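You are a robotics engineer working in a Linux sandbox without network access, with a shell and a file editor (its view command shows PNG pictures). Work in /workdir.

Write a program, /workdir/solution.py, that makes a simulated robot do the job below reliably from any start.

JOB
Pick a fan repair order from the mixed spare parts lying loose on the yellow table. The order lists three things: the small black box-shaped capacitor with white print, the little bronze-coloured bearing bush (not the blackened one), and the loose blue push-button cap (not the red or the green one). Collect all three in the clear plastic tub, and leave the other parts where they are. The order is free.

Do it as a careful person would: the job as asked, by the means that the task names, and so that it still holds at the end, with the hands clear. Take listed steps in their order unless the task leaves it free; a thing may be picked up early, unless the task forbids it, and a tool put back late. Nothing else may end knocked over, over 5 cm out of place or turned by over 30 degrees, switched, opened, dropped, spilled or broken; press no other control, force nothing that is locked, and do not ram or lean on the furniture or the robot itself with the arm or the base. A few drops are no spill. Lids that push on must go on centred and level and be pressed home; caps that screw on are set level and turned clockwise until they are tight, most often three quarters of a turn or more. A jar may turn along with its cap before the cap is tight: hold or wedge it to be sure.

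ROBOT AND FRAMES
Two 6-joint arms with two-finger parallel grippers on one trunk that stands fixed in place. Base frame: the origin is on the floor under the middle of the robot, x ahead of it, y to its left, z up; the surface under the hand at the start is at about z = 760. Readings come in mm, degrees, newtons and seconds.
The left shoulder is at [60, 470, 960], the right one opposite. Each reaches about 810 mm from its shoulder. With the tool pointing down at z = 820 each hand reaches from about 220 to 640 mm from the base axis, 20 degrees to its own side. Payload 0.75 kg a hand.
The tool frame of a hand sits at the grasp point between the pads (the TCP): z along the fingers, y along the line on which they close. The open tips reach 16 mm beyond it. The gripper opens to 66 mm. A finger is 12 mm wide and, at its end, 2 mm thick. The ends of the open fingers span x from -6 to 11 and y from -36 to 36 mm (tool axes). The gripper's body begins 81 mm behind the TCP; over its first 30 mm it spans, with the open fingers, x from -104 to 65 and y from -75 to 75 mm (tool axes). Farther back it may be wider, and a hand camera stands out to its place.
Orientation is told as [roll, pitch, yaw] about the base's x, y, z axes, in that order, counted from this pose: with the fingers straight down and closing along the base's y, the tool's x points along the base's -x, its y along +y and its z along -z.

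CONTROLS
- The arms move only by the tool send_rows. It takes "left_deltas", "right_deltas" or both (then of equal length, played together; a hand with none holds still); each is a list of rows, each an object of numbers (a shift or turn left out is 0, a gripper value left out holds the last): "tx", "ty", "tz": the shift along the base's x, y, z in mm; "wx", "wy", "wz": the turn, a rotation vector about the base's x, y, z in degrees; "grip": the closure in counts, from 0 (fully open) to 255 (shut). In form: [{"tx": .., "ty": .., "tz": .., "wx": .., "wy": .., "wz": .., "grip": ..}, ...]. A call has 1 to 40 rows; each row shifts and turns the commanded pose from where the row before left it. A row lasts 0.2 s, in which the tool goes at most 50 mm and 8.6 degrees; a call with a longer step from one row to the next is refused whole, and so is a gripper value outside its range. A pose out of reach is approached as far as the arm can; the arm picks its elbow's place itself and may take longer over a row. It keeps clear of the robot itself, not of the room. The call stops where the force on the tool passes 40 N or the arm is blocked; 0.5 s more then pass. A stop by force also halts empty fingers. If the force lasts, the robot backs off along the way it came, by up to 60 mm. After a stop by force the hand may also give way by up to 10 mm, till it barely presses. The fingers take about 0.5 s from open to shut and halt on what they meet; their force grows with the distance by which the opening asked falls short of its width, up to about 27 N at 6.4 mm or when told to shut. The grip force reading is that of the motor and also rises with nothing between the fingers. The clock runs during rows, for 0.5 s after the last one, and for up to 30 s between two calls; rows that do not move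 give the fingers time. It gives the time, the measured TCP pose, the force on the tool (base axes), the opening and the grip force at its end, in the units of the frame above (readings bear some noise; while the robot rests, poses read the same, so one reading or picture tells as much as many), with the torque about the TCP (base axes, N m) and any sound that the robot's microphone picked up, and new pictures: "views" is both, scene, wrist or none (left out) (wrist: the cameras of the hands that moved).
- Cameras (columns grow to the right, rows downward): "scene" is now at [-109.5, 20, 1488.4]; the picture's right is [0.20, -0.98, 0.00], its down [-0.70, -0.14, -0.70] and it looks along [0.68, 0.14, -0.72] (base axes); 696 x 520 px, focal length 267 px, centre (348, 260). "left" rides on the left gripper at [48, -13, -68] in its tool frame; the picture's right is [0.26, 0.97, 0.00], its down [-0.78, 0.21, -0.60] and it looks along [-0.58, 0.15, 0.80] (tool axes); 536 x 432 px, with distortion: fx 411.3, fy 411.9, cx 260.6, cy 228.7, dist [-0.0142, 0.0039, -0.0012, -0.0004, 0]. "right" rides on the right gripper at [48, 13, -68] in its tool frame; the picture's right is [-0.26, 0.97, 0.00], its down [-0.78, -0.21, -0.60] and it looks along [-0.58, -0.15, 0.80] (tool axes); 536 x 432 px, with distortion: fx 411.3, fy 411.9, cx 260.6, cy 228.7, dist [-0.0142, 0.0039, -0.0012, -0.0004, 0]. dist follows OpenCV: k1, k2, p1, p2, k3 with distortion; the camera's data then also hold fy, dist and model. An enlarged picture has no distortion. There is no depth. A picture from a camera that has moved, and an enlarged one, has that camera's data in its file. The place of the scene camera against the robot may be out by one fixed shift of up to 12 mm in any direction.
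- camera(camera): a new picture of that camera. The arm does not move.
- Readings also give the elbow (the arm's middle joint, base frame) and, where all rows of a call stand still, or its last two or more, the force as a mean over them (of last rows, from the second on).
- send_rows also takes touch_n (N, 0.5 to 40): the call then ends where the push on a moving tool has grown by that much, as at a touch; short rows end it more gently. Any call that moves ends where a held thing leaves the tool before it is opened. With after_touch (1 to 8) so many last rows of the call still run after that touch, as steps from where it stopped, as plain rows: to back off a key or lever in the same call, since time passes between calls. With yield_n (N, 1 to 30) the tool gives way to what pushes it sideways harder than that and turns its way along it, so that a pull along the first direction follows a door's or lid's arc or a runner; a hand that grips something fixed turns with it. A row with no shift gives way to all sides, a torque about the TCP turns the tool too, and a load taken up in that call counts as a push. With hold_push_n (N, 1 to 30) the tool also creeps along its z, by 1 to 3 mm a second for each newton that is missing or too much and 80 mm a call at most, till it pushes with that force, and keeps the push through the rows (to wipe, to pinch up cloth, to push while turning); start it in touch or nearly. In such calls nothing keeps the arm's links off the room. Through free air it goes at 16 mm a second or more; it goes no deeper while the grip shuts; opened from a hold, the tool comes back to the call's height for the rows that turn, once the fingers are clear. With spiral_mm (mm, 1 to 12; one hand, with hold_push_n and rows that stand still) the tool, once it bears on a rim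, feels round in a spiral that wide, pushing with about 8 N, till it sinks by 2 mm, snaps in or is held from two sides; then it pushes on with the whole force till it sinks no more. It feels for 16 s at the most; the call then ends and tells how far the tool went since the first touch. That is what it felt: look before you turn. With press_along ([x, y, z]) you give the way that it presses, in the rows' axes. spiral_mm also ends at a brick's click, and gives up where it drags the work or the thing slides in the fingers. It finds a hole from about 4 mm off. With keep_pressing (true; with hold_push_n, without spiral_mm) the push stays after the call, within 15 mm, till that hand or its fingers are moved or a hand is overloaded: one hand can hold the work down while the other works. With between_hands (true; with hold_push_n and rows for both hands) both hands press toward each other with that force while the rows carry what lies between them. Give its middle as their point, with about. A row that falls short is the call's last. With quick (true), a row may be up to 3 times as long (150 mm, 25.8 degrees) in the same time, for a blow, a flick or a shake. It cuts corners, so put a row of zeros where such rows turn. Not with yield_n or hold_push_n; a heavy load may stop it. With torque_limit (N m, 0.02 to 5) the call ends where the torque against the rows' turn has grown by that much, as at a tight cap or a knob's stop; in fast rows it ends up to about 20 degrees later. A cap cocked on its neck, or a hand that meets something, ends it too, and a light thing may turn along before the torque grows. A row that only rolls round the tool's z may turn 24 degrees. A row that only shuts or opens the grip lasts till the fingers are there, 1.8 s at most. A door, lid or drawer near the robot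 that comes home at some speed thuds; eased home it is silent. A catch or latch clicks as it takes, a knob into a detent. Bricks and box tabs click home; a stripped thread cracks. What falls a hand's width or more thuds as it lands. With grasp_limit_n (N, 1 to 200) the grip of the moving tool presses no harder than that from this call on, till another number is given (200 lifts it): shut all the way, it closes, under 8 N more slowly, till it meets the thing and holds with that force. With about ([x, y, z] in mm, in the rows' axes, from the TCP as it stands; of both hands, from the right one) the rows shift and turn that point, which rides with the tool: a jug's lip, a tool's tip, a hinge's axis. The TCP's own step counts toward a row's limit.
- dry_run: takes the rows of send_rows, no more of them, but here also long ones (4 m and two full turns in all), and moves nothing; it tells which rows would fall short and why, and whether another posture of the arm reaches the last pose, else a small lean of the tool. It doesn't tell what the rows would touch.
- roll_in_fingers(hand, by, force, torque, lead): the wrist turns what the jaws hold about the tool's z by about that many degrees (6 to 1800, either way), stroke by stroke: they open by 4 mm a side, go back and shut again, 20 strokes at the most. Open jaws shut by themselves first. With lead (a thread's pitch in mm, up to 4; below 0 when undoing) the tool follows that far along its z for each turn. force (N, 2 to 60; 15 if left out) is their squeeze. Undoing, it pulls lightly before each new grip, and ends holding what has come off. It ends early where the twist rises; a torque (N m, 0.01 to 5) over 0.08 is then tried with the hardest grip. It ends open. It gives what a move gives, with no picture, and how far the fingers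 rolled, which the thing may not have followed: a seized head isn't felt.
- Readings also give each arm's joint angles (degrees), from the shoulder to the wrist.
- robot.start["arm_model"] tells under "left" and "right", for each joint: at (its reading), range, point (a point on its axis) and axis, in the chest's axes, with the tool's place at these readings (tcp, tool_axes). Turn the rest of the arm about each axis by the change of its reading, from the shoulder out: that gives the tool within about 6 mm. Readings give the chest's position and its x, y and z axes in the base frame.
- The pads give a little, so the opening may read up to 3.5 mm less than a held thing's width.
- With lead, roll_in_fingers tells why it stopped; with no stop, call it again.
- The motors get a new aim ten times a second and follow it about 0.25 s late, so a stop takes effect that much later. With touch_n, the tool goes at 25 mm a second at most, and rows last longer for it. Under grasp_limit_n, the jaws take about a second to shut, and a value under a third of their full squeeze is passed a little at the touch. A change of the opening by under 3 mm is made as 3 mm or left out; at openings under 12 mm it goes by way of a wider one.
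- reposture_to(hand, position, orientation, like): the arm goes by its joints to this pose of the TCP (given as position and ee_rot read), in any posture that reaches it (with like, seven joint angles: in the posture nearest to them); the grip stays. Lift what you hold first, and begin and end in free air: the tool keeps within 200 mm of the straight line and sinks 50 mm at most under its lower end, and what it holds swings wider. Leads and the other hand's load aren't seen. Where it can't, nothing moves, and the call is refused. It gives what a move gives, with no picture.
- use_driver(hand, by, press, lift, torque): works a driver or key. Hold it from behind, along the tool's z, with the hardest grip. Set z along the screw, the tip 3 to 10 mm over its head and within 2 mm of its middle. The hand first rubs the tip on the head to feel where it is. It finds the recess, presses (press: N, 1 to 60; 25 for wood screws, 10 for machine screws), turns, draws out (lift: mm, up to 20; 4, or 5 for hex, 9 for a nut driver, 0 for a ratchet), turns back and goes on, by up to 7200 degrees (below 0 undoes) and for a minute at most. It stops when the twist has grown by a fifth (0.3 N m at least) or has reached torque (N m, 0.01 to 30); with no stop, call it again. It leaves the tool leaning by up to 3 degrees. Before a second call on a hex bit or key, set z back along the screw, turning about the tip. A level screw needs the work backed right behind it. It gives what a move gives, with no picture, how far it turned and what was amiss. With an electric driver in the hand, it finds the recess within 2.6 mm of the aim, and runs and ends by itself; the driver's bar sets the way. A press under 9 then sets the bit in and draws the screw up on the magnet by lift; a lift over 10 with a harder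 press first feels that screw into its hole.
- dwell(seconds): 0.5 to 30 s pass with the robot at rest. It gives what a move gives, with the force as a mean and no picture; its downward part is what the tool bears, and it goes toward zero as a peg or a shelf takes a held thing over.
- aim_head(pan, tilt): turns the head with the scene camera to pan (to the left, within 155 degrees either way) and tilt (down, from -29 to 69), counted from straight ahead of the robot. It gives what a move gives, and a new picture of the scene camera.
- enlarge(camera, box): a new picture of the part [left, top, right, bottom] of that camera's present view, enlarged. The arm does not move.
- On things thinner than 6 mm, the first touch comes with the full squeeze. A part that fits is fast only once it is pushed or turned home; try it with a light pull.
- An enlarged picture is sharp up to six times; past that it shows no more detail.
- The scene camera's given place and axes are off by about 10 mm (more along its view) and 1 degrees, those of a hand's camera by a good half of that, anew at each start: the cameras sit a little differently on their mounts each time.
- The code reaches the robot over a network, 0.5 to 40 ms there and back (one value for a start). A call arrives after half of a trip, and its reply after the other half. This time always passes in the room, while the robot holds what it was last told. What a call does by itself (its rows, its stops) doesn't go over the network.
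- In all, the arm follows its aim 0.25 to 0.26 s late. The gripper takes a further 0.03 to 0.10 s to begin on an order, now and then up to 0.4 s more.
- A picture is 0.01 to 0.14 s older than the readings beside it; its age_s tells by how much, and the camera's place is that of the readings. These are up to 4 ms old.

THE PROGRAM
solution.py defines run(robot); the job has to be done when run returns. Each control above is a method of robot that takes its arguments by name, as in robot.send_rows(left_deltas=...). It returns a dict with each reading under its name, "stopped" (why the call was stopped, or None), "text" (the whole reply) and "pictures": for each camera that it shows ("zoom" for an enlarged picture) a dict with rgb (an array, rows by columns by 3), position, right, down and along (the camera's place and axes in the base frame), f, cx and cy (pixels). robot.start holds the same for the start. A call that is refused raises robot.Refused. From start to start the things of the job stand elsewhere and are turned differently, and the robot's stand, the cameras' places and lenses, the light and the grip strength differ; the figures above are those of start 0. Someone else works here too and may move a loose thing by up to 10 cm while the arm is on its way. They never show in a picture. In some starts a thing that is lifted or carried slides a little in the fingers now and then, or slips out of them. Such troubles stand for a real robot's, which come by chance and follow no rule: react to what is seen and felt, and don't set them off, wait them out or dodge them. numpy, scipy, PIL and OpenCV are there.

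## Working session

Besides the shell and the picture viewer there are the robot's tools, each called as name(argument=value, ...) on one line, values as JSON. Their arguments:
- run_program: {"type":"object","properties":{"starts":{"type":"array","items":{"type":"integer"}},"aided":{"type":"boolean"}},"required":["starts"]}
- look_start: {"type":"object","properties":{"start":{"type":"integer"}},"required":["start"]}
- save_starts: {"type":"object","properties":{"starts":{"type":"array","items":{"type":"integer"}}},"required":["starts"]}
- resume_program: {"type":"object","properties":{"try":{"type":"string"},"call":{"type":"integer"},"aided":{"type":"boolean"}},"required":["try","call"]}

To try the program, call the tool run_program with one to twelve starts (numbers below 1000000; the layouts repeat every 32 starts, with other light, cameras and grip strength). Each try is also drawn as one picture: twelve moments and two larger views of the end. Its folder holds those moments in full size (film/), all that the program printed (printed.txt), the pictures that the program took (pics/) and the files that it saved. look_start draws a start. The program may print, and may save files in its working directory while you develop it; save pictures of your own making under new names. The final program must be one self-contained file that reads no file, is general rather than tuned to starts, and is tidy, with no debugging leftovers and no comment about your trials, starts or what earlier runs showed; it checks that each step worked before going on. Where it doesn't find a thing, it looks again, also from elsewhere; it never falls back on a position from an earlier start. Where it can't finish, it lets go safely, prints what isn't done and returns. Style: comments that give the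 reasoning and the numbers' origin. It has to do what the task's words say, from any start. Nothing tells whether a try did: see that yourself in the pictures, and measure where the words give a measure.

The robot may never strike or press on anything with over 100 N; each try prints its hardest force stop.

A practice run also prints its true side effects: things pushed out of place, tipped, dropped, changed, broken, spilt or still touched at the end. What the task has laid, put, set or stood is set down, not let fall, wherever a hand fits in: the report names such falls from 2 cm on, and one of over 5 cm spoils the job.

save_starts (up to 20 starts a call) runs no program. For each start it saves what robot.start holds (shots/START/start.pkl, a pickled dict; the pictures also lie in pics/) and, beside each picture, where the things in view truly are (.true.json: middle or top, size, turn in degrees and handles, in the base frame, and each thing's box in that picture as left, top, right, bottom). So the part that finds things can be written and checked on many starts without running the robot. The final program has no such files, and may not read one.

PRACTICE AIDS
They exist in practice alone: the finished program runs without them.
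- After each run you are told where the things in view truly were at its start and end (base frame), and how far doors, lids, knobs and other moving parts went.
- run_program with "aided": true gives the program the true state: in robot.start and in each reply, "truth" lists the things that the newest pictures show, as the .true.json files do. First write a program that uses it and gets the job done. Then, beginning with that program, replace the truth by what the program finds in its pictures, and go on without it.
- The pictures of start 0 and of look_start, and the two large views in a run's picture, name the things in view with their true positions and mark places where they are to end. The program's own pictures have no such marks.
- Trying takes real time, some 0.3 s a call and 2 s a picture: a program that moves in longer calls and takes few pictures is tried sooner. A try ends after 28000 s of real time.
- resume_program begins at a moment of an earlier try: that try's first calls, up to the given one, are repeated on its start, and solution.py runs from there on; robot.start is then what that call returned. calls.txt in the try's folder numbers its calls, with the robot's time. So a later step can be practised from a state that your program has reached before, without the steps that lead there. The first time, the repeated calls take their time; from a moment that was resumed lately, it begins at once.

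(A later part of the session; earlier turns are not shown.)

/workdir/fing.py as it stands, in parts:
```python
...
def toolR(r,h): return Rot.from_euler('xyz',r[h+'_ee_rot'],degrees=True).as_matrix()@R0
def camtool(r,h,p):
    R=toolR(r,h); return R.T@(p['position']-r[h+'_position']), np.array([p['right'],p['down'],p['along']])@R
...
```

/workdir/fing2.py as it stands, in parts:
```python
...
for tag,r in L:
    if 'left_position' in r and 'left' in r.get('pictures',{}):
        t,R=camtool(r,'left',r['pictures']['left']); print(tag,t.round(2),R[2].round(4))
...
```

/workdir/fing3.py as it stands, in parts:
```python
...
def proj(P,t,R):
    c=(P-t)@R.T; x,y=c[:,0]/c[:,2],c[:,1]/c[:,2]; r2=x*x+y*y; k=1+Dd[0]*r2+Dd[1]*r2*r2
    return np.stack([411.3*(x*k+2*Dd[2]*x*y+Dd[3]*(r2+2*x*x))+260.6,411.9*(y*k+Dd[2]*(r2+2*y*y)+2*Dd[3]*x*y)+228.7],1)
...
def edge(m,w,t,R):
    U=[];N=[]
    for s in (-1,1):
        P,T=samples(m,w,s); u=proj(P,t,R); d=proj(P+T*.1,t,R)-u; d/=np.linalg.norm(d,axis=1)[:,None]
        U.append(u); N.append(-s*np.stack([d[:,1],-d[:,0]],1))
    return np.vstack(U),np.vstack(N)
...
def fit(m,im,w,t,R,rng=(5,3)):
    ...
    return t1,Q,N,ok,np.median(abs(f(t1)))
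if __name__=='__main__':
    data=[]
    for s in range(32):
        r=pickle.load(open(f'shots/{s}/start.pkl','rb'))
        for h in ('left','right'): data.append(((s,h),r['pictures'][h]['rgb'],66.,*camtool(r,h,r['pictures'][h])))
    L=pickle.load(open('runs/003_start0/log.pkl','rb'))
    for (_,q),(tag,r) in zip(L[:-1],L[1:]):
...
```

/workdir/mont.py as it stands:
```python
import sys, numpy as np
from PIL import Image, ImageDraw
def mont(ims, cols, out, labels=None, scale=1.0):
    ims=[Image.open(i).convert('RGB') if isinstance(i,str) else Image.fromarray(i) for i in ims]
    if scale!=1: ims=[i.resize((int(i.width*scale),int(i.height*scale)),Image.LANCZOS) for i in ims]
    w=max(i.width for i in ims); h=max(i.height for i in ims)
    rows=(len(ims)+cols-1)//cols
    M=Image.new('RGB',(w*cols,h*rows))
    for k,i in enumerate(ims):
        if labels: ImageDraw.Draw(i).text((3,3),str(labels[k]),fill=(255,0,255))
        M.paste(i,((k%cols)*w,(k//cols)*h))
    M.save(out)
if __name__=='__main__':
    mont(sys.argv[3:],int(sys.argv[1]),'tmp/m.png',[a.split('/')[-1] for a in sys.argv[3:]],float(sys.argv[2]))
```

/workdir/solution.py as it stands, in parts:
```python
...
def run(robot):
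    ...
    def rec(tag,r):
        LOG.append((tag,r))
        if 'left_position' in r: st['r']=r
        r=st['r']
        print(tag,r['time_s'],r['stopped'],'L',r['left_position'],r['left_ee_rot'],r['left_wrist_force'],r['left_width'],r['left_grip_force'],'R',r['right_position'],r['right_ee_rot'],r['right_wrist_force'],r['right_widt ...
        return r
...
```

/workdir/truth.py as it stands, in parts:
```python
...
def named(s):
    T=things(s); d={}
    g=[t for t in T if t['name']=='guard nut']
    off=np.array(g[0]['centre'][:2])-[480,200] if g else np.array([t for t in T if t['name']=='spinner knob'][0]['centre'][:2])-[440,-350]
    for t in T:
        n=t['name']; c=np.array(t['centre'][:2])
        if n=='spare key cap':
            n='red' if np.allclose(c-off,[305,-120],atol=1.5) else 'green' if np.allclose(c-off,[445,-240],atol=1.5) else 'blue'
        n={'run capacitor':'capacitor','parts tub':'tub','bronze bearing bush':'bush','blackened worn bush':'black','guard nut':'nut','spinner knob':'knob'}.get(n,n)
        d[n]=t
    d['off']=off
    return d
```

```bash
cd /workdir; cat > err1.py <<'EOF'
from fing3 import *
import json
m=np.array([7.87,15.7,-2.15,15.74,-0.09,1.59,5.05,10.85,-8.65,2.31])
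np.set_printoptions(linewidth=220,suppress=True)
def calib(r,h):
    t,R=camtool(r,h,r['pictures'][h]); w=r[h+'_width']
    t1,Q,N,ok,e=fit(m,r['pictures'][h]['rgb'],w,t,R)
    f=lambda x:np.r_[((edge(m,w,t+x[:3],R@Rot.from_rotvec(x[3:]/57.3).as_matrix())[0]-Q)*N).sum(1)[ok]/.4,x[3:]/.5]
    x=least_squares(f,np.r_[t1-t,0,0,0],loss='soft_l1',f_scale=2).x
    return t+x[:3],R@Rot.from_rotvec(x[3:]/57.3).as_matrix()
if __name__=='__main__':
  for s in range(16):
    r=pickle.load(open(f'shots/{s}/start.pkl','rb'))
    for h in ('left','right'):
        T=[t for t in json.load(open(f'shots/{s}/pics/000_{h}.true.json'))['things'] if 'box' in t and t['name'] in('spare key cap','bronze bearing bush','blackened worn bush','guard nut','spinner knob','run capacitor','socket switch') and min(t['box'][:2])>0 and t['box'][2]<535 and t['box'][3]<431]
        if len(T)<2: continue
        t,R=calib(r,h); Rt=toolR(r,h); p=np.array(r[h+'_position'])
        P=np.array([t_['centre'] for t_ in T]); U=np.array([[(b[0]+b[2])/2-.5,(b[1]+b[3])/2-.5] for b in (t_['box'] for t_ in T)])
        def f(x):
            Rw=Rot.from_rotvec(x[3:]/57.3).as_matrix()@Rt
            return np.r_[(proj(P,p+x[:3]+Rw@t,R@Rw.T)-U).ravel()/1.,x[:3]/5,x[3:]/5]
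        o=least_squares(f,np.zeros(6)); print(s,h,len(T),o.x.round(1),'px0',abs(f(np.zeros(6))[:-6]).mean().round(1),'res',abs(o.fun[:-6]).mean().round(1))
  L=pickle.load(open('runs/003_start0/log.pkl','rb')); t,R=calib(L[0][1],'left')
  for tag,r in L:
    if 'left_position' in r and 'left' in r.get('pictures',{}):
        im=r['pictures']['left']['rgb']; hsv=cv2.cvtColor(im,cv2.COLOR_RGB2HSV)
        mk=cv2.morphologyEx(((hsv[...,0]<17)&(hsv[...,1]>150)&(hsv[...,2]>60)).astype(np.uint8),cv2.MORPH_OPEN,np.ones((3,3)))
        c=max(cv2.findContours(mk,cv2.RETR_EXTERNAL,cv2.CHAIN_APPROX_NONE)[0],key=cv2.contourArea); (u,v),rad=cv2.minEnclosingCircle(c)
        Rt=toolR(r,'left'); p=np.array(r['left_position']); C=p+Rt@t; d=np.array([(u-260.6)/411.3,(v-228.7)/411.9,1])@R@Rt.T
        print(tag,p,r['left_ee_rot'],round(u),round(v),(C+d*(765.5-C[2])/d[2]-[341,104,765.5]).round(1))
EOF
python3 err1.py
```

```text
0 left 3 [-1.3  0.3  0.4  0.3 -1.1  0.3] px0 3.6 res 0.3
0 right 3 [0.  1.5 0.7 0.2 2.8 0. ] px0 8.0 res 1.0
1 left 2 [-2.3 -1.1  1.7 -2.1  1.5  2.7] px0 10.6 res 0.1
1 right 3 [ 4.4  2.8 -0.  -2.8 -1.   0.2] px0 11.2 res 1.0
2 left 3 [-1.2 -2.  -1.6  0.  -4.  -0.5] px0 14.4 res 0.3
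2 right 4 [-2.8 13.2 -0.2  1.4 -2.7 -0.6] px0 12.8 res 0.8
3 left 2 [ 0.3  0.4 -0.   2.2 -1.7  2.2] px0 12.6 res 0.0
3 right 2 [-0.4  3.1  3.4 -2.7 -2.4 -1. ] px0 15.3 res 0.5
4 left 2 [-2.4 -4.1  1.6 -1.  -4.4  0. ] px0 15.8 res 0.2
4 right 2 [-0.4  3.6  3.7 -0.9 -0.3  3.7] px0 8.3 res 0.4
5 left 2 [-0.4 -0.9  1.6 -1.8 -2.   0.4] px0 11.0 res 0.1
5 right 3 [-2.2  4.4  7.5 -1.2  0.2  2.9] px0 3.5 res 0.8
6 left 4 [-1.7  2.2  4.2 -0.5  3.8 -0.8] px0 13.3 res 0.3
6 right 2 [-0.7  0.2  2.6 -1.  -1.2 -0.1] px0 7.1 res 0.1
7 left 3 [-0.5 -0.  -0.2  0.2 -2.1 -1.4] px0 10.1 res 0.1
7 right 3 [-3.8  6.3  1.1 -0.3 -1.7  1.1] px0 7.3 res 1.2
8 left 2 [-1.  -1.1  1.6  0.1 -1.4 -1.6] px0 9.3 res 0.1
8 right 3 [-1.4 14.2  6.4  1.   2.3 -4.3] px0 15.4 res 1.6
9 left 4 [ 0.2 -0.2  0.9 -0.1  0.7  0.8] px0 2.0 res 0.1
9 right 6 [-3.1  4.7  1.8  0.5 -1.4  1.3] px0 7.8 res 0.5
10 left 2 [-0.5 -0.2  1.   0.7  1.4 -3.3] px0 2.5 res 0.1
10 right 3 [-0.9  5.8  5.5 -0.8 -0.8 -2.6] px0 4.4 res 0.4
11 left 4 [ 1.6  1.  -1.5  0.9  0.3 -3.4] px0 3.7 res 0.2
11 right 3 [-2.4 -2.8  0.3 -0.   1.   1.8] px0 4.7 res 0.6
12 left 4 [ 4.7  6.5  8.2 -4.6  6.   5.3] px0 25.1 res 1.8
12 right 2 [ 0.3  0.9 -0.   4.1 -1.4  3.1] px0 16.5 res 0.0
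13 left 2 [-0.2 -0.2  0.2 -0.8 -0.1 -0.8] px0 3.6 res 0.0
13 right 2 [-1.5  2.1  3.  -4.6 -1.5 -0.9] px0 19.5 res 0.4
14 left 4 [-3.  -6.   3.1 -2.7  0.8  1.1] px0 13.2 res 0.7
14 right 2 [-0.6  5.   3.4 -2.3 -0.7  0.1] px0 8.2 res 0.3
15 left 4 [-3.8 -5.8  1.2 -3.2  1.1 -3.2] px0 21.5 res 0.6
start [ 339.7   99.8 1016.6] [0.7, 0.5, -0.1] 262 7 [-8.   1.8  0. ]
over [340.5 102.6 929.3] [-0.1, -0.1, -0.1] 255 32 [-5.2 -3.1  0. ]
880 [341.8 102.2 890.2] [-0.2, -0.1, -0.1] 254 48 [-5.6 -4.2  0. ]
850 [340.8 104.1 859.4] [-0.2, -0.2, -0.1] 256 74 [-4.9 -0.5  0. ]
820 [341.2 104.  830.1] [-0.2, -0.1, -0.1] 260 100 [-5.3  0.7  0. ]
side [295.2 108.8 811.2] [1.7, 1.1, -0.1] 210 249 [-3.7  1.2  0. ]
800 [296.4 105.3 808.7] [-0.2, -0.1, -0.1] 224 250 [-3.5  0.7  0. ]
down3 [296.2 105.4 802.4] [-0.1, -0.1, -0.1] 220 261 [-3.8  0.3  0. ]
down3 [296.5 104.9 796.2] [-0.1, -0.1, -0.1] 223 281 [-0.7  1.8  0. ]
down3 [296.7 104.6 790.6] [-0.1, -0.1, -0.1] 223 293 [-0.9  1.8  0. ]
down3 [296.5 104.4 785.1] [-0.2, -0.2, -0.1] 224 304 [-2.1  1.8  0. ]
down3 [296.6 104.9 778.7] [-0.2, -0.1, -0.1] 220 317 [-3.2  1.4  0. ]
down3 [296.7 104.5 775.1] [-0.2, -0.2, -0.1] 221 331 [-1.3  2.   0. ]
down3 [296.9 104.1 775.1] [-0.4, -0.2, -0.1] 221 332 [-1.   1.6  0. ]
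touch [294.9 107.3 798.2] [0.7, 0.5, 0.0] 214 275 [-2.9  1.5  0. ]
```

```bash
cd /workdir; cat > kin.py <<'EOF'
import pickle, numpy as np
from scipy.spatial.transform import Rotation as Rot
np.set_printoptions(linewidth=220,suppress=True,precision=2)
R0=np.diag([-1.,1,-1])
def fk(M,q):
    R=np.eye(3); t=np.zeros(3); A=[];P=[]
    for a,p,q0,qq in zip(np.array(M['axis']),np.array(M['point']),M['at'],q):
        if np.linalg.norm(a)<.5: continue
        A.append(R@a); P.append(R@p+t)
        Q=Rot.from_rotvec(a/np.linalg.norm(a)*np.radians(qq-q0)).as_matrix()
        t=t+R@(p-Q@p); R=R@Q
    p=R@M['tcp']+t; A=np.array(A)
    J=np.vstack([np.cross(A,p-np.array(P)).T*np.pi/180,A.T])
    return p+[0,0,960],R@np.array(M['tool_axes']).T,J
if __name__=='__main__':
    L=pickle.load(open('runs/003_start0/log.pkl','rb')); M=L[0][1]['arm_model']['left']
    cmd=np.array(L[0][1]['left_position']); Rc=Rot.from_euler('xyz',L[0][1]['left_ee_rot'],degrees=True).as_matrix()@R0
    prev=None
    D={'880':(0,0,-40),'850':(0,0,-30),'820':(0,0,-30),'side':(-45,0,0),'x+1':(1,0,0),'x-1':(-1,0,0),'800':(0,0,-20),'down3':(0,0,-3),'up3':(0,0,3),'up':(0,0,30)}
    for tag,r in L:
        if tag=='touch': break
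        if 'left_position' not in r: continue
        if tag=='over': cmd=cmd+np.array([341,104,920])-prev
        cmd=cmd+D.get(tag,(0,0,0)); prev=np.array(r['left_position'])
        p,R,J=fk(M,r['left_joint angles']); Rm=Rot.from_euler('xyz',r['left_ee_rot'],degrees=True).as_matrix()@R0
        e=np.r_[cmd-prev,np.degrees(Rot.from_matrix(Rc@Rm.T).as_rotvec())]
        print(f'{tag:7}','fkerr',p-prev,round(np.degrees(Rot.from_matrix(R@Rm.T).magnitude()),2),'q',np.delete(r['left_joint angles'],2),'lead',np.linalg.solve(J,e))
EOF
python3 kin.py
```

```text
start   fkerr [ 0.54 -0.12 -0.2 ] 0.1 q [52.9 21.9 68.1  0.  90.8 52.8] lead [-0. -0.  0.  0.  0.  0.]
head    fkerr [ 0.32  0.13 -0.29] 0.13 q [52.9 21.9 68.1  0.  91.  52.8] lead [ 0.    0.08 -0.11  0.    0.03  0.  ]
grip0   fkerr [ 0.32  0.13 -0.29] 0.13 q [52.9 21.9 68.1  0.  91.  52.8] lead [ 0.    0.08 -0.11  0.    0.03  0.  ]
grip64  fkerr [ 0.22  0.03 -0.29] 0.08 q [52.9 21.9 68.1  0.  91.  52.8] lead [-0.01  0.02 -0.02  0.06 -0.09 -0.01]
grip128 fkerr [ 0.5   0.24 -0.29] 0.09 q [52.9 21.9 68.1 -0.1 91.  52.8] lead [-0.01  0.02 -0.02  0.06 -0.09 -0.01]
grip160 fkerr [-0.25 -0.24 -0.29] 0.11 q [53.  21.9 68.1 -0.1 91.  52.8] lead [-0.03  0.06 -0.07  0.14 -0.01 -0.03]
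grip192 fkerr [-0.35 -0.24 -0.39] 0.11 q [53.  21.9 68.1 -0.1 91.  52.8] lead [-0.02  0.04 -0.03  0.14 -0.03 -0.02]
grip255 fkerr [-0.44 -0.18 -0.06] 0.05 q [53.  21.9 68.   0.  91.2 52.8] lead [-0.02 -0.06  0.17  0.04 -0.33 -0.02]
grip128 fkerr [-0.16 -0.07 -0.06] 0.07 q [53.  21.9 68.  -0.1 91.2 52.8] lead [-0.04  0.01  0.07  0.12 -0.23 -0.04]
over    fkerr [0.49 0.09 0.22] 0.1 q [52.6 23.3 82.7  0.  73.8 52.4] lead [-0.14  1.15  0.09 -0.01 -0.24 -0.14]
still   fkerr [ 0.08  0.27 -0.3 ] 0.14 q [52.6 23.4 82.9  0.  73.6 52.4] lead [-0.09  1.13 -0.14 -0.07  0.09 -0.07]
880     fkerr [ 0.35  0.31 -0.28] 0.1 q [52.5 26.  86.3  0.  67.5 52.4] lead [-0.02  1.21  0.16 -0.08 -0.3   0.01]
850     fkerr [-0.12  0.33 -0.65] 0.07 q [52.5 28.1 89.3  0.  62.4 52.3] lead [-0.01  1.67 -0.78  0.01  0.25 -0.01]
820     fkerr [-0.22  0.04 -0.24] 0.09 q [52.5 30.9 90.7  0.  58.2 52.3] lead [ 0.06  1.73 -0.77 -0.09  0.12  0.1 ]
side    fkerr [ 0.5  -0.12  0.64] 0.15 q [56.9 29.3 97.8  0.  54.8 56.7] lead [ 0.24 -0.82 -0.54  0.07  0.2   0.21]
x+1     fkerr [-0.22  0.03  0.26] 0.07 q [57.1 29.2 98.1  0.  54.7 56.9] lead [-0.   -0.62 -0.93  0.05  0.39 -0.02]
x+1     fkerr [-0.22  0.03  0.16] 0.07 q [57.1 29.2 98.1  0.  54.7 56.9] lead [-0.11 -0.53 -1.08  0.05  0.44 -0.13]
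x+1     fkerr [ 0.41  0.43 -0.04] 0.09 q [57.  29.2 98.1  0.  54.7 56.9] lead [-0.22 -0.43 -1.22  0.04  0.48 -0.23]
x+1     fkerr [ 0.17  0.55 -0.64] 0.1 q [56.8 29.2 98.1  0.  54.7 56.6] lead [-0.09 -0.27 -1.37 -0.01  0.55 -0.07]
x+1     fkerr [ 0.14 -0.   -0.43] 0.03 q [56.8 29.2 98.   0.  54.7 56.6] lead [-0.19 -0.16 -1.51  0.09  0.64 -0.23]
x+1     fkerr [-0.2  -0.26  0.43] 0.09 q [56.6 29.1 98.   0.1 54.8 56.4] lead [-0.09 -0.07 -1.7   0.09  0.74 -0.13]
x-1     fkerr [-0.3  -0.06  0.23] 0.09 q [56.6 29.1 98.   0.1 54.8 56.4] lead [ 0.02 -0.16 -1.48  0.1   0.62 -0.03]
x-1     fkerr [-0.4   0.04  0.03] 0.09 q [56.6 29.1 98.   0.1 54.8 56.4] lead [ 0.16 -0.2  -1.36  0.04  0.62  0.15]
x-1     fkerr [ 0.    0.54 -0.17] 0.09 q [56.6 29.1 98.   0.1 54.8 56.4] lead [ 0.19 -0.29 -1.15  0.04  0.5   0.18]
x-1     fkerr [-0.12  0.43 -0.27] 0.09 q [56.7 29.1 98.   0.1 54.8 56.5] lead [ 0.22 -0.35 -1.01  0.04  0.42  0.21]
x-1     fkerr [ 0.02  0.31 -0.47] 0.09 q [56.9 29.1 98.   0.1 54.8 56.7] lead [ 0.12 -0.39 -0.9   0.03  0.34  0.12]
x-1     fkerr [0.26 0.19 0.28] 0.04 q [56.9 29.  98.   0.1 54.8 56.7] lead [ 0.22 -0.47 -0.75  0.03  0.27  0.21]
800     fkerr [ 0.62 -0.03  0.33] 0.13 q [57.  29.  99.   0.  51.7 56.8] lead [ 0.14  1.82 -1.14  0.01  0.4   0.12]
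down3   fkerr [-0.44  0.07  0.03] 0.07 q [57.1 29.5 99.1  0.  51.4 56.9] lead [ 0.13  1.66 -1.06  0.05  0.27  0.1 ]
down3   fkerr [-0.03 -0.22  0.16] 0.05 q [57.1 29.8 99.1  0.  51.  56.9] lead [ 0.09  1.78 -1.16  0.09  0.37  0.04]
down3   fkerr [ 0.02  0.15 -0.27] 0.05 q [57.1 30.2 99.1  0.  50.6 56.9] lead [ 0.06  1.75 -1.01  0.09  0.26  0.  ]
down3   fkerr [ 0.16 -0.47  0.29] 0.09 q [57.1 30.6 99.1  0.  50.1 56.9] lead [ 0.09  1.68 -1.04  0.09  0.35  0.03]
down3   fkerr [ 0.01  0.   -0.14] 0.05 q [57.1 31.  99.2  0.  49.7 56.9] lead [ 0.07  1.69 -1.05  0.09  0.36  0.01]
down3   fkerr [-0.2   0.07  0.18] 0.05 q [57.1 31.3 99.2  0.  49.4 56.9] lead [ 0.09  1.69 -0.97  0.09  0.27  0.03]
down3   fkerr [-0.5   0.62 -0.49] 0.13 q [57.1 31.6 99.3  0.  49.  56.9] lead [ 0.11  1.8  -0.92  0.02  0.2   0.1 ]
down3   fkerr [ 0.    0.27 -0.42] 0.08 q [57.1 32.  99.4  0.  48.4 56.9] lead [ 0.04  1.82 -1.11  0.13  0.42 -0.05]
down3   fkerr [ 0.19 -0.17  0.14] 0.09 q [57.1 32.4 99.4  0.  48.  56.9] lead [ 0.07  1.73 -1.08  0.09  0.35  0.  ]
down3   fkerr [-0.32  0.11 -0.48] 0.13 q [57.1 32.8 99.5  0.  47.6 56.9] lead [ 0.13  1.81 -1.2   0.02  0.47  0.11]
down3   fkerr [ 0.01 -0.25  0.35] 0.07 q [57.1 33.1 99.5  0.  47.1 56.9] lead [ 0.08  1.78 -1.18  0.13  0.53 -0.01]
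down3   fkerr [ 0.03 -0.18  0.09] 0.07 q [57.1 33.2 99.5  0.  47.  56.9] lead [ 0.07  2.09 -1.14  0.13  0.18 -0.02]
down3   fkerr [-0.07 -0.18  0.09] 0.07 q [57.1 33.2 99.5  0.  47.  56.9] lead [ 0.08  2.46 -1.09  0.13 -0.23 -0.01]
down3   fkerr [-0.01 -0.5   0.09] 0.08 q [57.1 33.2 99.5  0.1 46.8 56.9] lead [ 0.11  2.87 -1.12 -0.02 -0.45  0.12]
up3     fkerr [-0.29  0.09 -0.29] 0.04 q [57.1 33.2 99.6  0.1 46.8 56.9] lead [ 0.1   2.5  -1.16 -0.02 -0.03  0.11]
up3     fkerr [-0.38  0.18 -0.29] 0.06 q [57.1 33.2 99.6  0.1 46.9 56.9] lead [ 0.08  2.11 -1.17  0.06  0.28  0.04]
up3     fkerr [-0.47  0.28 -0.3 ] 0.15 q [57.1 33.2 99.6  0.1 47.  56.9] lead [ 0.09  1.76 -1.26  0.06  0.72  0.05]
up3     fkerr [-0.09 -0.42  0.09] 0.1 q [57.1 33.2 99.5  0.1 47.  56.9] lead [ 0.11  1.32 -1.18  0.02  0.94  0.09]
up3     fkerr [ 0.29 -0.23  0.09] 0.06 q [57.  33.2 99.5  0.1 47.4 56.9] lead [ 0.15  0.97 -1.26  0.01  1.01  0.05]
up3     fkerr [ 0.04 -0.07 -0.  ] 0.06 q [57.  33.2 99.5  0.1 47.9 57. ] lead [ 0.15  0.59 -1.26  0.08  0.95 -0.11]
up3     fkerr [-0.12 -0.1  -0.38] 0.07 q [57.  33.2 99.5  0.1 48.3 57. ] lead [ 0.17  0.27 -1.31  0.07  0.96 -0.08]
up3     fkerr [ 0.39 -0.51  0.3 ] 0.16 q [57.  33.1 99.5  0.1 48.7 57. ] lead [ 0.16 -0.11 -1.33  0.03  0.85 -0.05]
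up      fkerr [-0.23 -0.01 -0.13] 0.06 q [57.1 30.3 98.9  0.1 53.3 57. ] lead [ 0.09 -0.89 -1.28  0.01  0.5   0.01]
```

```bash
cd /workdir; cat > solution.py <<'EOF'
import pickle, numpy as np
from scipy.spatial.transform import Rotation as Rot
R0=np.diag([-1.,1,-1])
def run(robot):
    LOG=[]
    M=robot.start['arm_model']
    for h,s in (('left',1),('right',-1)):
        cmd=np.array([330.,400*s,1000])
        r=robot.reposture_to(hand=h,position=cmd.tolist(),orientation=[0,0,0],like=robot.start[h+'_joint angles'])
        print(r['text'].splitlines()[-1], r['time_s'], r[h+'_position'], r[h+'_ee_rot'])
        LOG.append((h,'rep',cmd.copy(),0,{k:v for k,v in r.items() if k!='pictures'}))
    for h,s in (('left',1),('right',-1)):
        cmd=np.array([330.,400*s,1000]); yaw=0
        def mv(d,wz=0,step=25):
            nonlocal cmd,yaw
            d=np.array(d,float)*[1,s,1]; n=int(max(1,np.ceil(np.linalg.norm(d)/step),np.ceil(abs(wz)/8)))
            r=robot.send_rows(**{h+'_deltas':[dict(tx=d[0]/n,ty=d[1]/n,tz=d[2]/n,wz=wz/n)]*n})
            cmd=cmd+d; yaw+=wz
            LOG.append((h,'mv',cmd.copy(),yaw,{k:v for k,v in r.items() if k!='pictures'}))
            r=robot.send_rows(**{h+'_deltas':[{}]})
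            LOG.append((h,'wait',cmd.copy(),yaw,{k:v for k,v in r.items() if k!='pictures'}))
        mv((0,-250,-130)); mv((40,-40,0)); mv((-40,40,0)); mv((0,0,40)); mv((0,0,-40)); mv((30,30,0),20); mv((-30,-30,0),-20)
        mv((80,-80,0)); mv((30,-30,0)); mv((-30,30,0)); mv((0,0,40)); mv((0,0,-40)); mv((-80,330,130))
    pickle.dump((M,LOG),open('log.pkl','wb'))
EOF
```

```text
(no output)
```

run_program(starts=[0,1,2])

```text
start 0: the program ran to its end; ended at 58 s after 54 calls; force stops 0; side effects: none; picture: runs/004_start0/film.png
truly, at the start (base frame, mm): run capacitor middle [439.0, -142.0, 767.0], turned 152.0 degrees; parts tub middle [460.0, 12.0, 780.0], turned 90.0 degrees; bronze bearing bush middle [341.0, 104.0, 765.0], turned -48.0 degrees; spare key cap middle [276.0, -24.0, 769.0], turned -92.0 degrees; spare key cap middle [305.0, -120.0, 769.0], turned -90.0 degrees; blackened worn bush middle [325.0, 180.0, 765.0], turned -90.0 degrees; spare key cap middle [445.0, -240.0, 769.0], turned -90.0 degrees; guard nut middle [480.0, 200.0, 766.0], turned -90.0 degrees; spinner knob middle [440.0, -350.0, 773.0], turned -90.0 degrees; left table drawer middle [440.0, 165.0, 658.0], slid to 0.0 (shut 0.0, open 340.0); socket switch middle [595.0, 372.0, 794.0], turned to -12.0 degrees (shut -12.0, open 12.0); right table drawer middle [440.0, -380.0, 658.0], slid to 0.0 (shut 0.0, open 340.0)
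truly, at the end (base frame, mm): run capacitor middle [439.0, -142.0, 767.0], turned 152.0 degrees; parts tub middle [460.0, 12.0, 780.0], turned 90.0 degrees; bronze bearing bush middle [341.0, 104.0, 765.0], turned -48.0 degrees; spare key cap middle [276.0, -24.0, 769.0], turned -92.0 degrees; spinner knob middle [440.0, -350.0, 773.0], turned -90.0 degrees; spare key cap middle [445.0, -240.0, 769.0], turned -90.0 degrees; blackened worn bush middle [325.0, 180.0, 765.0], turned -90.0 degrees; socket switch middle [595.0, 372.0, 794.0], turned to -12.0 degrees (shut -12.0, open 12.0); guard nut middle [480.0, 200.0, 766.0], turned -90.0 degrees; right table drawer middle [440.0, -380.0, 658.0], slid to 0.0 (shut 0.0, open 340.0); spare key cap middle [305.0, -120.0, 769.0], turned -90.0 degrees; ring clasp middle [635.0, -555.0, 764.0], turned to 50.0 degrees (shut 0.0, open 70.0); left table drawer middle [440.0, 165.0, 658.0], slid to 0.0 (shut 0.0, open 340.0)
truly, parts that move: left table drawer slides from 0 (shut) to 340 (open) mm: 0 at the start, 0 to 0 on the way, 0 at the end; socket switch turns from -12 (shut) to 12 (open) degrees: -12 at the start, -12 to -12 on the way, -12 at the end; right table drawer slides from 0 (shut) to 340 (open) mm: 0 at the start, 0 to 0 on the way, 0 at the end; ring clasp turns from 0 (shut) to 70 (open) degrees: 50 at the start, 50 to 50 on the way, 50 at the end; high speed button slides from 0 (shut) to 7 (open) mm: -0 at the start, -0 to -0 on the way, -0 at the end; tilt knob turns from -180 (shut) to 90 (open) degrees: -0 at the start, -0 to -0 on the way, -0 at the end; medium speed button slides from 0 (shut) to 7 (open) mm: -0 at the start, -0 to -0 on the way, -0 at the end
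head pan, tilt: [11.6, 45.9] 1.7 [330.7, 398.0, 992.9] [0.3, 1.7, 0.0]
head pan, tilt: [11.6, 45.9] 3.1 [330.6, -398.2, 993.5] [-0.3, 1.5, 0.0]

start 1: the program ran to its end; ended at 58 s after 54 calls; force stops 0; side effects: none; picture: runs/004_start1/film.png
truly, at the start (base frame, mm): run capacitor middle [413.0, -80.0, 767.0], turned -68.0 degrees; parts tub middle [547.0, 12.0, 780.0], turned 5.0 degrees; spare key cap middle [322.0, 9.0, 769.0], turned 125.0 degrees; blackened worn bush middle [375.0, 280.0, 765.0], turned -90.0 degrees; spare key cap middle [355.0, -20.0, 769.0], turned -90.0 degrees; spare key cap middle [495.0, -140.0, 769.0], turned -90.0 degrees; guard nut middle [530.0, 300.0, 766.0], turned -90.0 degrees; spinner knob middle [490.0, -250.0, 773.0], turned -90.0 degrees; left table drawer middle [490.0, 265.0, 658.0], slid to 0.0 (shut 0.0, open 340.0); right table drawer middle [490.0, -280.0, 658.0], slid to 0.0 (shut 0.0, open 340.0)
truly, at the end (base frame, mm): run capacitor middle [456.0, -1.0, 767.0], turned -72.0 degrees; parts tub middle [547.0, 12.0, 780.0], turned 5.0 degrees; spare key cap middle [322.0, 9.0, 769.0], turned 125.0 degrees; blackened worn bush middle [375.0, 280.0, 765.0], turned -90.0 degrees; spinner knob middle [490.0, -250.0, 773.0], turned -90.0 degrees; guard nut middle [530.0, 300.0, 766.0], turned -90.0 degrees; socket switch middle [645.0, 472.0, 794.0], turned to -12.0 degrees (shut -12.0, open 12.0); right table drawer middle [490.0, -280.0, 658.0], slid to 0.0 (shut 0.0, open 340.0); left table drawer middle [490.0, 265.0, 658.0], slid to 0.0 (shut 0.0, open 340.0); ring clasp middle [685.0, -455.0, 764.0], turned to 50.0 degrees (shut 0.0, open 70.0); spare key cap middle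 [355.0, -20.0, 769.0], turned -90.0 degrees
truly, parts that move: left table drawer slides from 0 (shut) to 340 (open) mm: 0 at the start, 0 to 0 on the way, 0 at the end; right table drawer slides from 0 (shut) to 340 (open) mm: 0 at the start, 0 to 0 on the way, 0 at the end; socket switch turns from -12 (shut) to 12 (open) degrees: -12 at the start, -12 to -12 on the way, -12 at the end; ring clasp turns from 0 (shut) to 70 (open) degrees: 50 at the start, 50 to 50 on the way, 50 at the end
head pan, tilt: [18.3, 50.6] 1.4 [330.6, 398.2, 992.9] [0.5, 1.5, 0.1]
head pan, tilt: [18.3, 50.6] 2.9 [330.5, -398.8, 992.5] [-0.4, 1.6, 0.0]

start 2: the program ran to its end; ended at 58 s after 54 calls; force stops 0; side effects: none; picture: runs/004_start2/film.png
truly, at the start (base frame, mm): run capacitor middle [437.0, -218.0, 767.0], turned -99.0 degrees; parts tub middle [564.0, -8.0, 780.0], turned 40.0 degrees; bronze bearing bush middle [510.0, 146.0, 765.0], turned -72.0 degrees; spare key cap middle [388.0, 159.0, 769.0], turned 107.0 degrees; spare key cap middle [405.0, -70.0, 769.0], turned -90.0 degrees; blackened worn bush middle [425.0, 230.0, 765.0], turned -90.0 degrees; spare key cap middle [545.0, -190.0, 769.0], turned -90.0 degrees; guard nut middle [580.0, 250.0, 766.0], turned -90.0 degrees; spinner knob middle [540.0, -300.0, 773.0], turned -90.0 degrees; left table drawer middle [540.0, 215.0, 658.0], slid to 0.0 (shut 0.0, open 340.0); right table drawer middle [540.0, -330.0, 658.0], slid to 0.0 (shut 0.0, open 340.0)
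truly, at the end (base frame, mm): run capacitor middle [437.0, -218.0, 767.0], turned -99.0 degrees; parts tub middle [564.0, -8.0, 780.0], turned 40.0 degrees; bronze bearing bush middle [510.0, 146.0, 765.0], turned -72.0 degrees; spare key cap middle [388.0, 159.0, 769.0], turned 107.0 degrees; blackened worn bush middle [425.0, 230.0, 765.0], turned -90.0 degrees; spinner knob middle [540.0, -300.0, 773.0], turned -90.0 degrees; guard nut middle [580.0, 250.0, 766.0], turned -90.0 degrees; right table drawer middle [540.0, -330.0, 658.0], slid to 0.0 (shut 0.0, open 340.0); socket switch middle [695.0, 422.0, 794.0], turned to -12.0 degrees (shut -12.0, open 12.0); left table drawer middle [540.0, 215.0, 658.0], slid to 0.0 (shut 0.0, open 340.0)
truly, parts that move: left table drawer slides from 0 (shut) to 340 (open) mm: 0 at the start, 0 to 0 on the way, 0 at the end; right table drawer slides from 0 (shut) to 340 (open) mm: 0 at the start, 0 to 0 on the way, 0 at the end; socket switch turns from -12 (shut) to 12 (open) degrees: -12 at the start, -12 to -12 on the way, -12 at the end
head pan, tilt: [12.4, 45.4] 1.5 [331.3, 398.0, 994.1] [0.1, 1.5, 0.1]
head pan, tilt: [12.4, 45.4] 2.9 [330.7, -398.6, 993.1] [-0.3, 1.8, 0.2]
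```

```bash
cd /workdir; cat >> kin.py <<'EOF'
def ik(M,q,p,R):
    q=np.array(q,float); idx=[0,1,3,4,5,6]
    for _ in range(20):
        p1,R1,J=fk(M,q); e=np.r_[p-p1,np.degrees(Rot.from_matrix(R@R1.T).as_rotvec())]
        if abs(e).max()<1e-3: break
        q[idx]+=np.linalg.solve(J,e)
    return q
EOF
cat > lag.py <<'EOF'
from kin import *
for s in (0,2):
    M,L=pickle.load(open(f'runs/004_start{s}/log.pkl','rb')); last={}
    for h,tag,cmd,yaw,r in L:
        if s==2 and h=='left': continue
        q=ik(M[h],r[h+'_joint angles'],np.array(r[h+'_position']),Rot.from_euler('xyz',r[h+'_ee_rot'],degrees=True).as_matrix()@R0)
        qc=ik(M[h],q,cmd,Rot.from_euler('z',yaw,degrees=True).as_matrix()@R0)
        dq=q-last.get(h,q); last[h]=q
        if s==0 and h=='right' and tag=='wait': continue
        if s==2 and tag=='wait': continue
        print(s,h[0],f'{tag:4}',cmd,'err',np.array(r[h+'_position'])-cmd,'dq',np.delete(dq,2).round(1),'lead',np.delete(qc-q,2))
EOF
python3 lag.py
```

```text
0 l rep  [ 330.  400. 1000.] err [ 0.7 -2.  -7.1] dq [0. 0. 0. 0. 0. 0.] lead [-0.26 -1.68  0.21 -0.15 -0.25 -0.22]
0 r rep  [ 330. -400. 1000.] err [ 0.6  1.8 -6.5] dq [0. 0. 0. 0. 0. 0.] lead [-0.26 -1.5   0.16 -0.1  -0.19 -0.23]
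0 l mv   [330. 150. 870.] err [-4.1  5.5 -3.5] dq [ 35.   32.3 -15.3  -0.1 -17.5  34.9] lead [ 0.07  0.09 -0.93 -0.03 -0.36  0.19]
0 l wait [330. 150. 870.] err [-3.9  4.8 -3.5] dq [ 0.1  0.1 -0.1 -0.1 -0.   0.1] lead [-0.01  0.02 -0.82  0.05 -0.34  0.07]
0 l mv   [370. 110. 870.] err [-4.2  2.1 -5.5] dq [ -0.4   9.7 -15.9   0.    5.8  -0.3] lead [-0.22 -0.16 -0.88  0.01  0.26 -0.23]
0 l wait [370. 110. 870.] err [-3.6  1.5 -5.5] dq [-0.   0.2 -0.3  0.1  0.2 -0.1] lead [-0.18 -0.35 -0.55 -0.07  0.05 -0.15]
0 l mv   [330. 150. 870.] err [ -1.    3.7 -16.4] dq [ 0.2 -7.4 15.1 -0.1 -6.   0.2] lead [ 0.22 -2.45  0.31  0.01 -0.35  0.24]
0 l wait [330. 150. 870.] err [ -1.9   4.6 -16.1] dq [ 0.  -0.2  0.3  0.  -0.1  0. ] lead [ 0.2  -2.22 -0.    0.01 -0.26  0.22]
0 l mv   [330. 150. 910.] err [ -3.4   5.6 -22. ] dq [ 0.1 -3.2 -2.3  0.   5.9  0. ] lead [ 0.15 -2.41 -0.97 -0.03  0.47  0.2 ]
0 l wait [330. 150. 910.] err [ -3.3   5.4 -21.5] dq [ 0.  -0.  -0.1  0.   0.1  0. ] lead [ 0.15 -2.4  -0.87 -0.03  0.37  0.19]
0 l mv   [330. 150. 870.] err [-0.4  1.9 -0.2] dq [ 0.   0.9  2.6  0.  -6.1  0. ] lead [ 0.14  0.1  -0.2  -0.03 -0.18  0.15]
0 l wait [330. 150. 870.] err [-0.5  2.2 -0.8] dq [-0.   0.   0.1  0.  -0.1 -0. ] lead [ 0.15  0.09 -0.32 -0.03 -0.05  0.17]
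0 l mv   [360. 180. 870.] err [-2.1  1.3 -2.6] dq [-5.5 -0.   0.4 -0.2 -0.2 14.3] lead [-0.14 -0.14 -0.36  0.15  0.    0.09]
0 l wait [360. 180. 870.] err [-1.5  2.  -2.9] dq [-0.1  0.   0.  -0.  -0.1 -0. ] lead [-0.01 -0.16 -0.39  0.15  0.06  0.11]
0 l mv   [330. 150. 870.] err [-1.4  4.6 -3.5] dq [  5.6   0.    0.1   0.   -0.  -13.4] lead [ 0.22  0.05 -0.86  0.1   0.24 -0.63]
0 l wait [330. 150. 870.] err [-1.5  4.4 -3.6] dq [ 0.   0.  -0.  -0.  -0.  -0.1] lead [ 0.19  0.03 -0.85  0.1   0.24 -0.56]
0 l mv   [410.  70. 870.] err [-5.1  2.3 -6.7] dq [ -0.6  20.7 -35.4   0.1  14.9  -1. ] lead [-0.26  0.11 -1.53  0.01  0.64 -0.56]
0 l wait [410.  70. 870.] err [-3.9  1.3 -6.9] dq [-0.   0.4 -0.6 -0.   0.3 -0. ] lead [-0.23 -0.25 -0.91  0.01  0.38 -0.53]
0 l mv   [440.  40. 870.] err [-4.3  2.  -8.1] dq [ -0.3  11.4 -21.2   0.   10.   -0.3] lead [-0.19  0.12 -1.8   0.01  0.75 -0.49]
0 l wait [440.  40. 870.] err [-3.6  1.4 -8. ] dq [-0.   0.3 -0.6 -0.   0.3 -0. ] lead [-0.18 -0.19 -1.17  0.01  0.44 -0.48]
0 l mv   [410.  70. 870.] err [ -1.2   3.6 -25.7] dq [-0.  -8.8 20.3 -0.  -9.6 -0.1] lead [ 0.15 -3.11  0.61  0.02 -0.27 -0.12]
0 l wait [410.  70. 870.] err [ -2.3   4.6 -25.9] dq [ 0.  -0.3  0.5 -0.1 -0.2  0.1] lead [ 0.11 -2.85  0.08  0.09 -0.07 -0.18]
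0 l mv   [410.  70. 910.] err [ -3.9   5.8 -30.4] dq [ 0.  -2.3 -2.7  0.   5.4  0. ] lead [ 0.08 -2.5  -1.45  0.06  0.68 -0.19]
0 l wait [410.  70. 910.] err [ -4.    5.7 -29.8] dq [ 0.  -0.  -0.1  0.   0.1  0. ] lead [ 0.06 -2.47 -1.39  0.05  0.59 -0.2 ]
0 l mv   [410.  70. 870.] err [-0.2  1.1 -4.1] dq [ 0.   0.   2.7 -0.  -5.4  0.1] lead [ 0.02 -0.49  0.09  0.1  -0.17 -0.3 ]
0 l wait [410.  70. 870.] err [-0.3  1.1 -4.8] dq [ 0.   0.   0.1 -0.  -0.1 -0.1] lead [ 0.02 -0.52  0.    0.11 -0.06 -0.21]
0 l mv   [ 330.  400. 1000.] err [ 3.7 -3.1 -5.2] dq [-33.9 -53.5  51.8   0.2   2.3 -34. ] lead [-0.35 -1.79  0.71 -0.09 -0.03 -0.43]
0 l wait [ 330.  400. 1000.] err [ 3.4 -2.3 -5.2] dq [-0.1 -0.1  0.1 -0.   0.  -0.1] lead [-0.22 -1.7   0.62 -0.09 -0.03 -0.29]
0 r mv   [ 330. -150.  870.] err [-4.5 -6.6 -4.8] dq [ 35.   32.4 -15.1  -0.3 -17.6  35. ] lead [ 0.03  0.09 -1.22  0.21 -0.16  0.03]
0 r mv   [ 370. -110.  870.] err [-5.8 -4.3 -6.1] dq [ -0.3   9.2 -15.3   0.    5.7  -0.4] lead [-0.26  0.26 -1.74  0.17  0.69 -0.23]
0 r mv   [ 330. -150.  870.] err [ -0.5  -4.6 -16.4] dq [ 0.1 -7.  14.3 -0.  -5.6  0.2] lead [ 0.28 -2.4   0.23  0.18 -0.33  0.21]
0 r mv   [ 330. -150.  910.] err [ -3.5  -6.4 -19.6] dq [ 0.2 -3.6 -2.2 -0.   6.2  0.2] lead [ 0.11 -2.06 -1.    0.21  0.21  0.05]
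0 r mv   [ 330. -150.  870.] err [ 1.  -1.3  0.2] dq [-0.   1.5  2.1 -0.1 -6.   0. ] lead [ 0.13 -0.13  0.26  0.21 -0.5   0.03]
0 r mv   [ 360. -180.  870.] err [-0.9 -0.1 -2.1] dq [ -5.6  -0.1   0.4   0.2  -0.3 -25.6] lead [-0.08 -0.34  0.08  0.02 -0.19 -0.19]
0 r mv   [ 330. -150.  870.] err [-0.3 -2.9 -3.1] dq [ 5.6  0.1 -0.   0.  -0.  25.3] lead [ 0.21 -0.19 -0.38  0.04  0.07  0.39]
0 r mv   [410. -70. 870.] err [-4.  -3.9 -6.1] dq [ -0.8  20.3 -34.6   0.1  14.6  -0.8] lead [-0.03  0.31 -1.78 -0.05  0.77 -0.01]
0 r mv   [440. -40. 870.] err [-2.9 -2.7 -6.8] dq [ -0.3  11.6 -21.7  -0.1  10.1  -0.3] lead [-0.05  0.21 -1.7   0.02  0.72 -0.05]
0 r mv   [410. -70. 870.] err [ -0.4  -3.7 -24.6] dq [-0.  -8.8 20.1  0.1 -9.3  0. ] lead [ 0.25 -3.18  0.97 -0.04 -0.62  0.09]
0 r mv   [410. -70. 910.] err [ -3.   -4.9 -29.2] dq [ 0.1 -2.3 -2.9  0.   5.5 -0. ] lead [ 0.1  -2.67 -0.89  0.    0.37  0.05]
0 r mv   [410. -70. 870.] err [-0.5 -2.2 -5.7] dq [-0.   0.   3.3 -0.  -5.6  0. ] lead [ 0.11 -0.63  0.03  0.01 -0.32  0.01]
0 r mv   [ 330. -400. 1000.] err [ 2.6  1.8 -8.2] dq [-34.  -53.7  52.4   0.1   1.6 -34.2] lead [-0.09 -1.65 -0.02 -0.19  0.58 -0.05]
2 r rep  [ 330. -400. 1000.] err [ 0.7  1.4 -6.9] dq [0. 0. 0. 0. 0. 0.] lead [-0.13 -1.71  0.28 -0.16 -0.39  0.11]
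2 r mv   [ 330. -150.  870.] err [-2.7 -5.8 -2.3] dq [ 34.9  32.1 -15.4  -0.1 -17.6  35.1] lead [ 0.24  0.18 -0.8  -0.01 -0.44  0.35]
2 r mv   [ 370. -110.  870.] err [-4.9 -2.8 -4.6] dq [ -0.2   9.5 -15.5   0.1   5.7  -0.2] lead [-0.17  0.1  -1.14 -0.14  0.27 -0.01]
2 r mv   [ 330. -150.  870.] err [ -1.8  -4.2 -14.7] dq [ 0.2 -7.5 15.  -0.1 -5.8  0.2] lead [ 0.21 -2.09  0.11 -0.06 -0.42  0.36]
2 r mv   [ 330. -150.  910.] err [ -4.1  -5.7 -18.9] dq [ 0.1 -3.5 -2.2  0.   6.   0.1] lead [ 0.11 -1.93 -1.05 -0.08  0.29  0.28]
2 r mv   [ 330. -150.  870.] err [ 0.  -1.4  0.8] dq [-0.   1.5  2.2  0.  -6.  -0. ] lead [ 0.17  0.05  0.09 -0.11 -0.49  0.33]
2 r mv   [ 360. -180.  870.] err [-1.8 -1.2 -3.8] dq [ -5.5   0.2   0.6  -0.2  -0.5 -25.1] lead [-0.09 -0.35 -0.29  0.08  0.05 -0.32]
2 r mv   [ 330. -150.  870.] err [-1.3 -4.7 -3.4] dq [ 5.5 -0.  -0.1  0.2  0.4 25.1] lead [ 0.31 -0.09 -0.62 -0.07 -0.14  0.55]
2 r mv   [410. -70. 870.] err [-3.8 -3.6 -7.8] dq [ -0.7  20.7 -35.1   0.   14.5  -0.7] lead [ 0.02  0.02 -1.59 -0.2   0.73  0.18]
2 r mv   [440. -40. 870.] err [-3.4 -2.4 -8.8] dq [ -0.2  11.7 -21.8  -0.   10.2  -0.2] lead [-0.03 -0.08 -1.55 -0.2   0.65  0.1 ]
2 r mv   [410. -70. 870.] err [ -2.   -5.1 -25.9] dq [ 0.1 -9.3 21.  -0.1 -9.6  0.3] lead [ 0.25 -2.97  0.29 -0.13 -0.37  0.22]
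2 r mv   [410. -70. 910.] err [ -3.7  -5.1 -28.3] dq [ 0.1 -2.2 -3.4  0.   5.9  0.1] lead [ 0.09 -2.66 -0.75 -0.08  0.01  0.06]
2 r mv   [410. -70. 870.] err [-1.1 -2.2 -3.5] dq [-0.  -0.2  3.4 -0.  -5.7  0. ] lead [ 0.09 -0.46  0.14 -0.07 -0.67  0.01]
2 r mv   [ 330. -400. 1000.] err [ 2.2  3.2 -5.7] dq [-33.7 -53.6  52.   -0.    1.9 -33.9] lead [-0.49 -1.69  0.51 -0.05 -0.15 -0.37]
```

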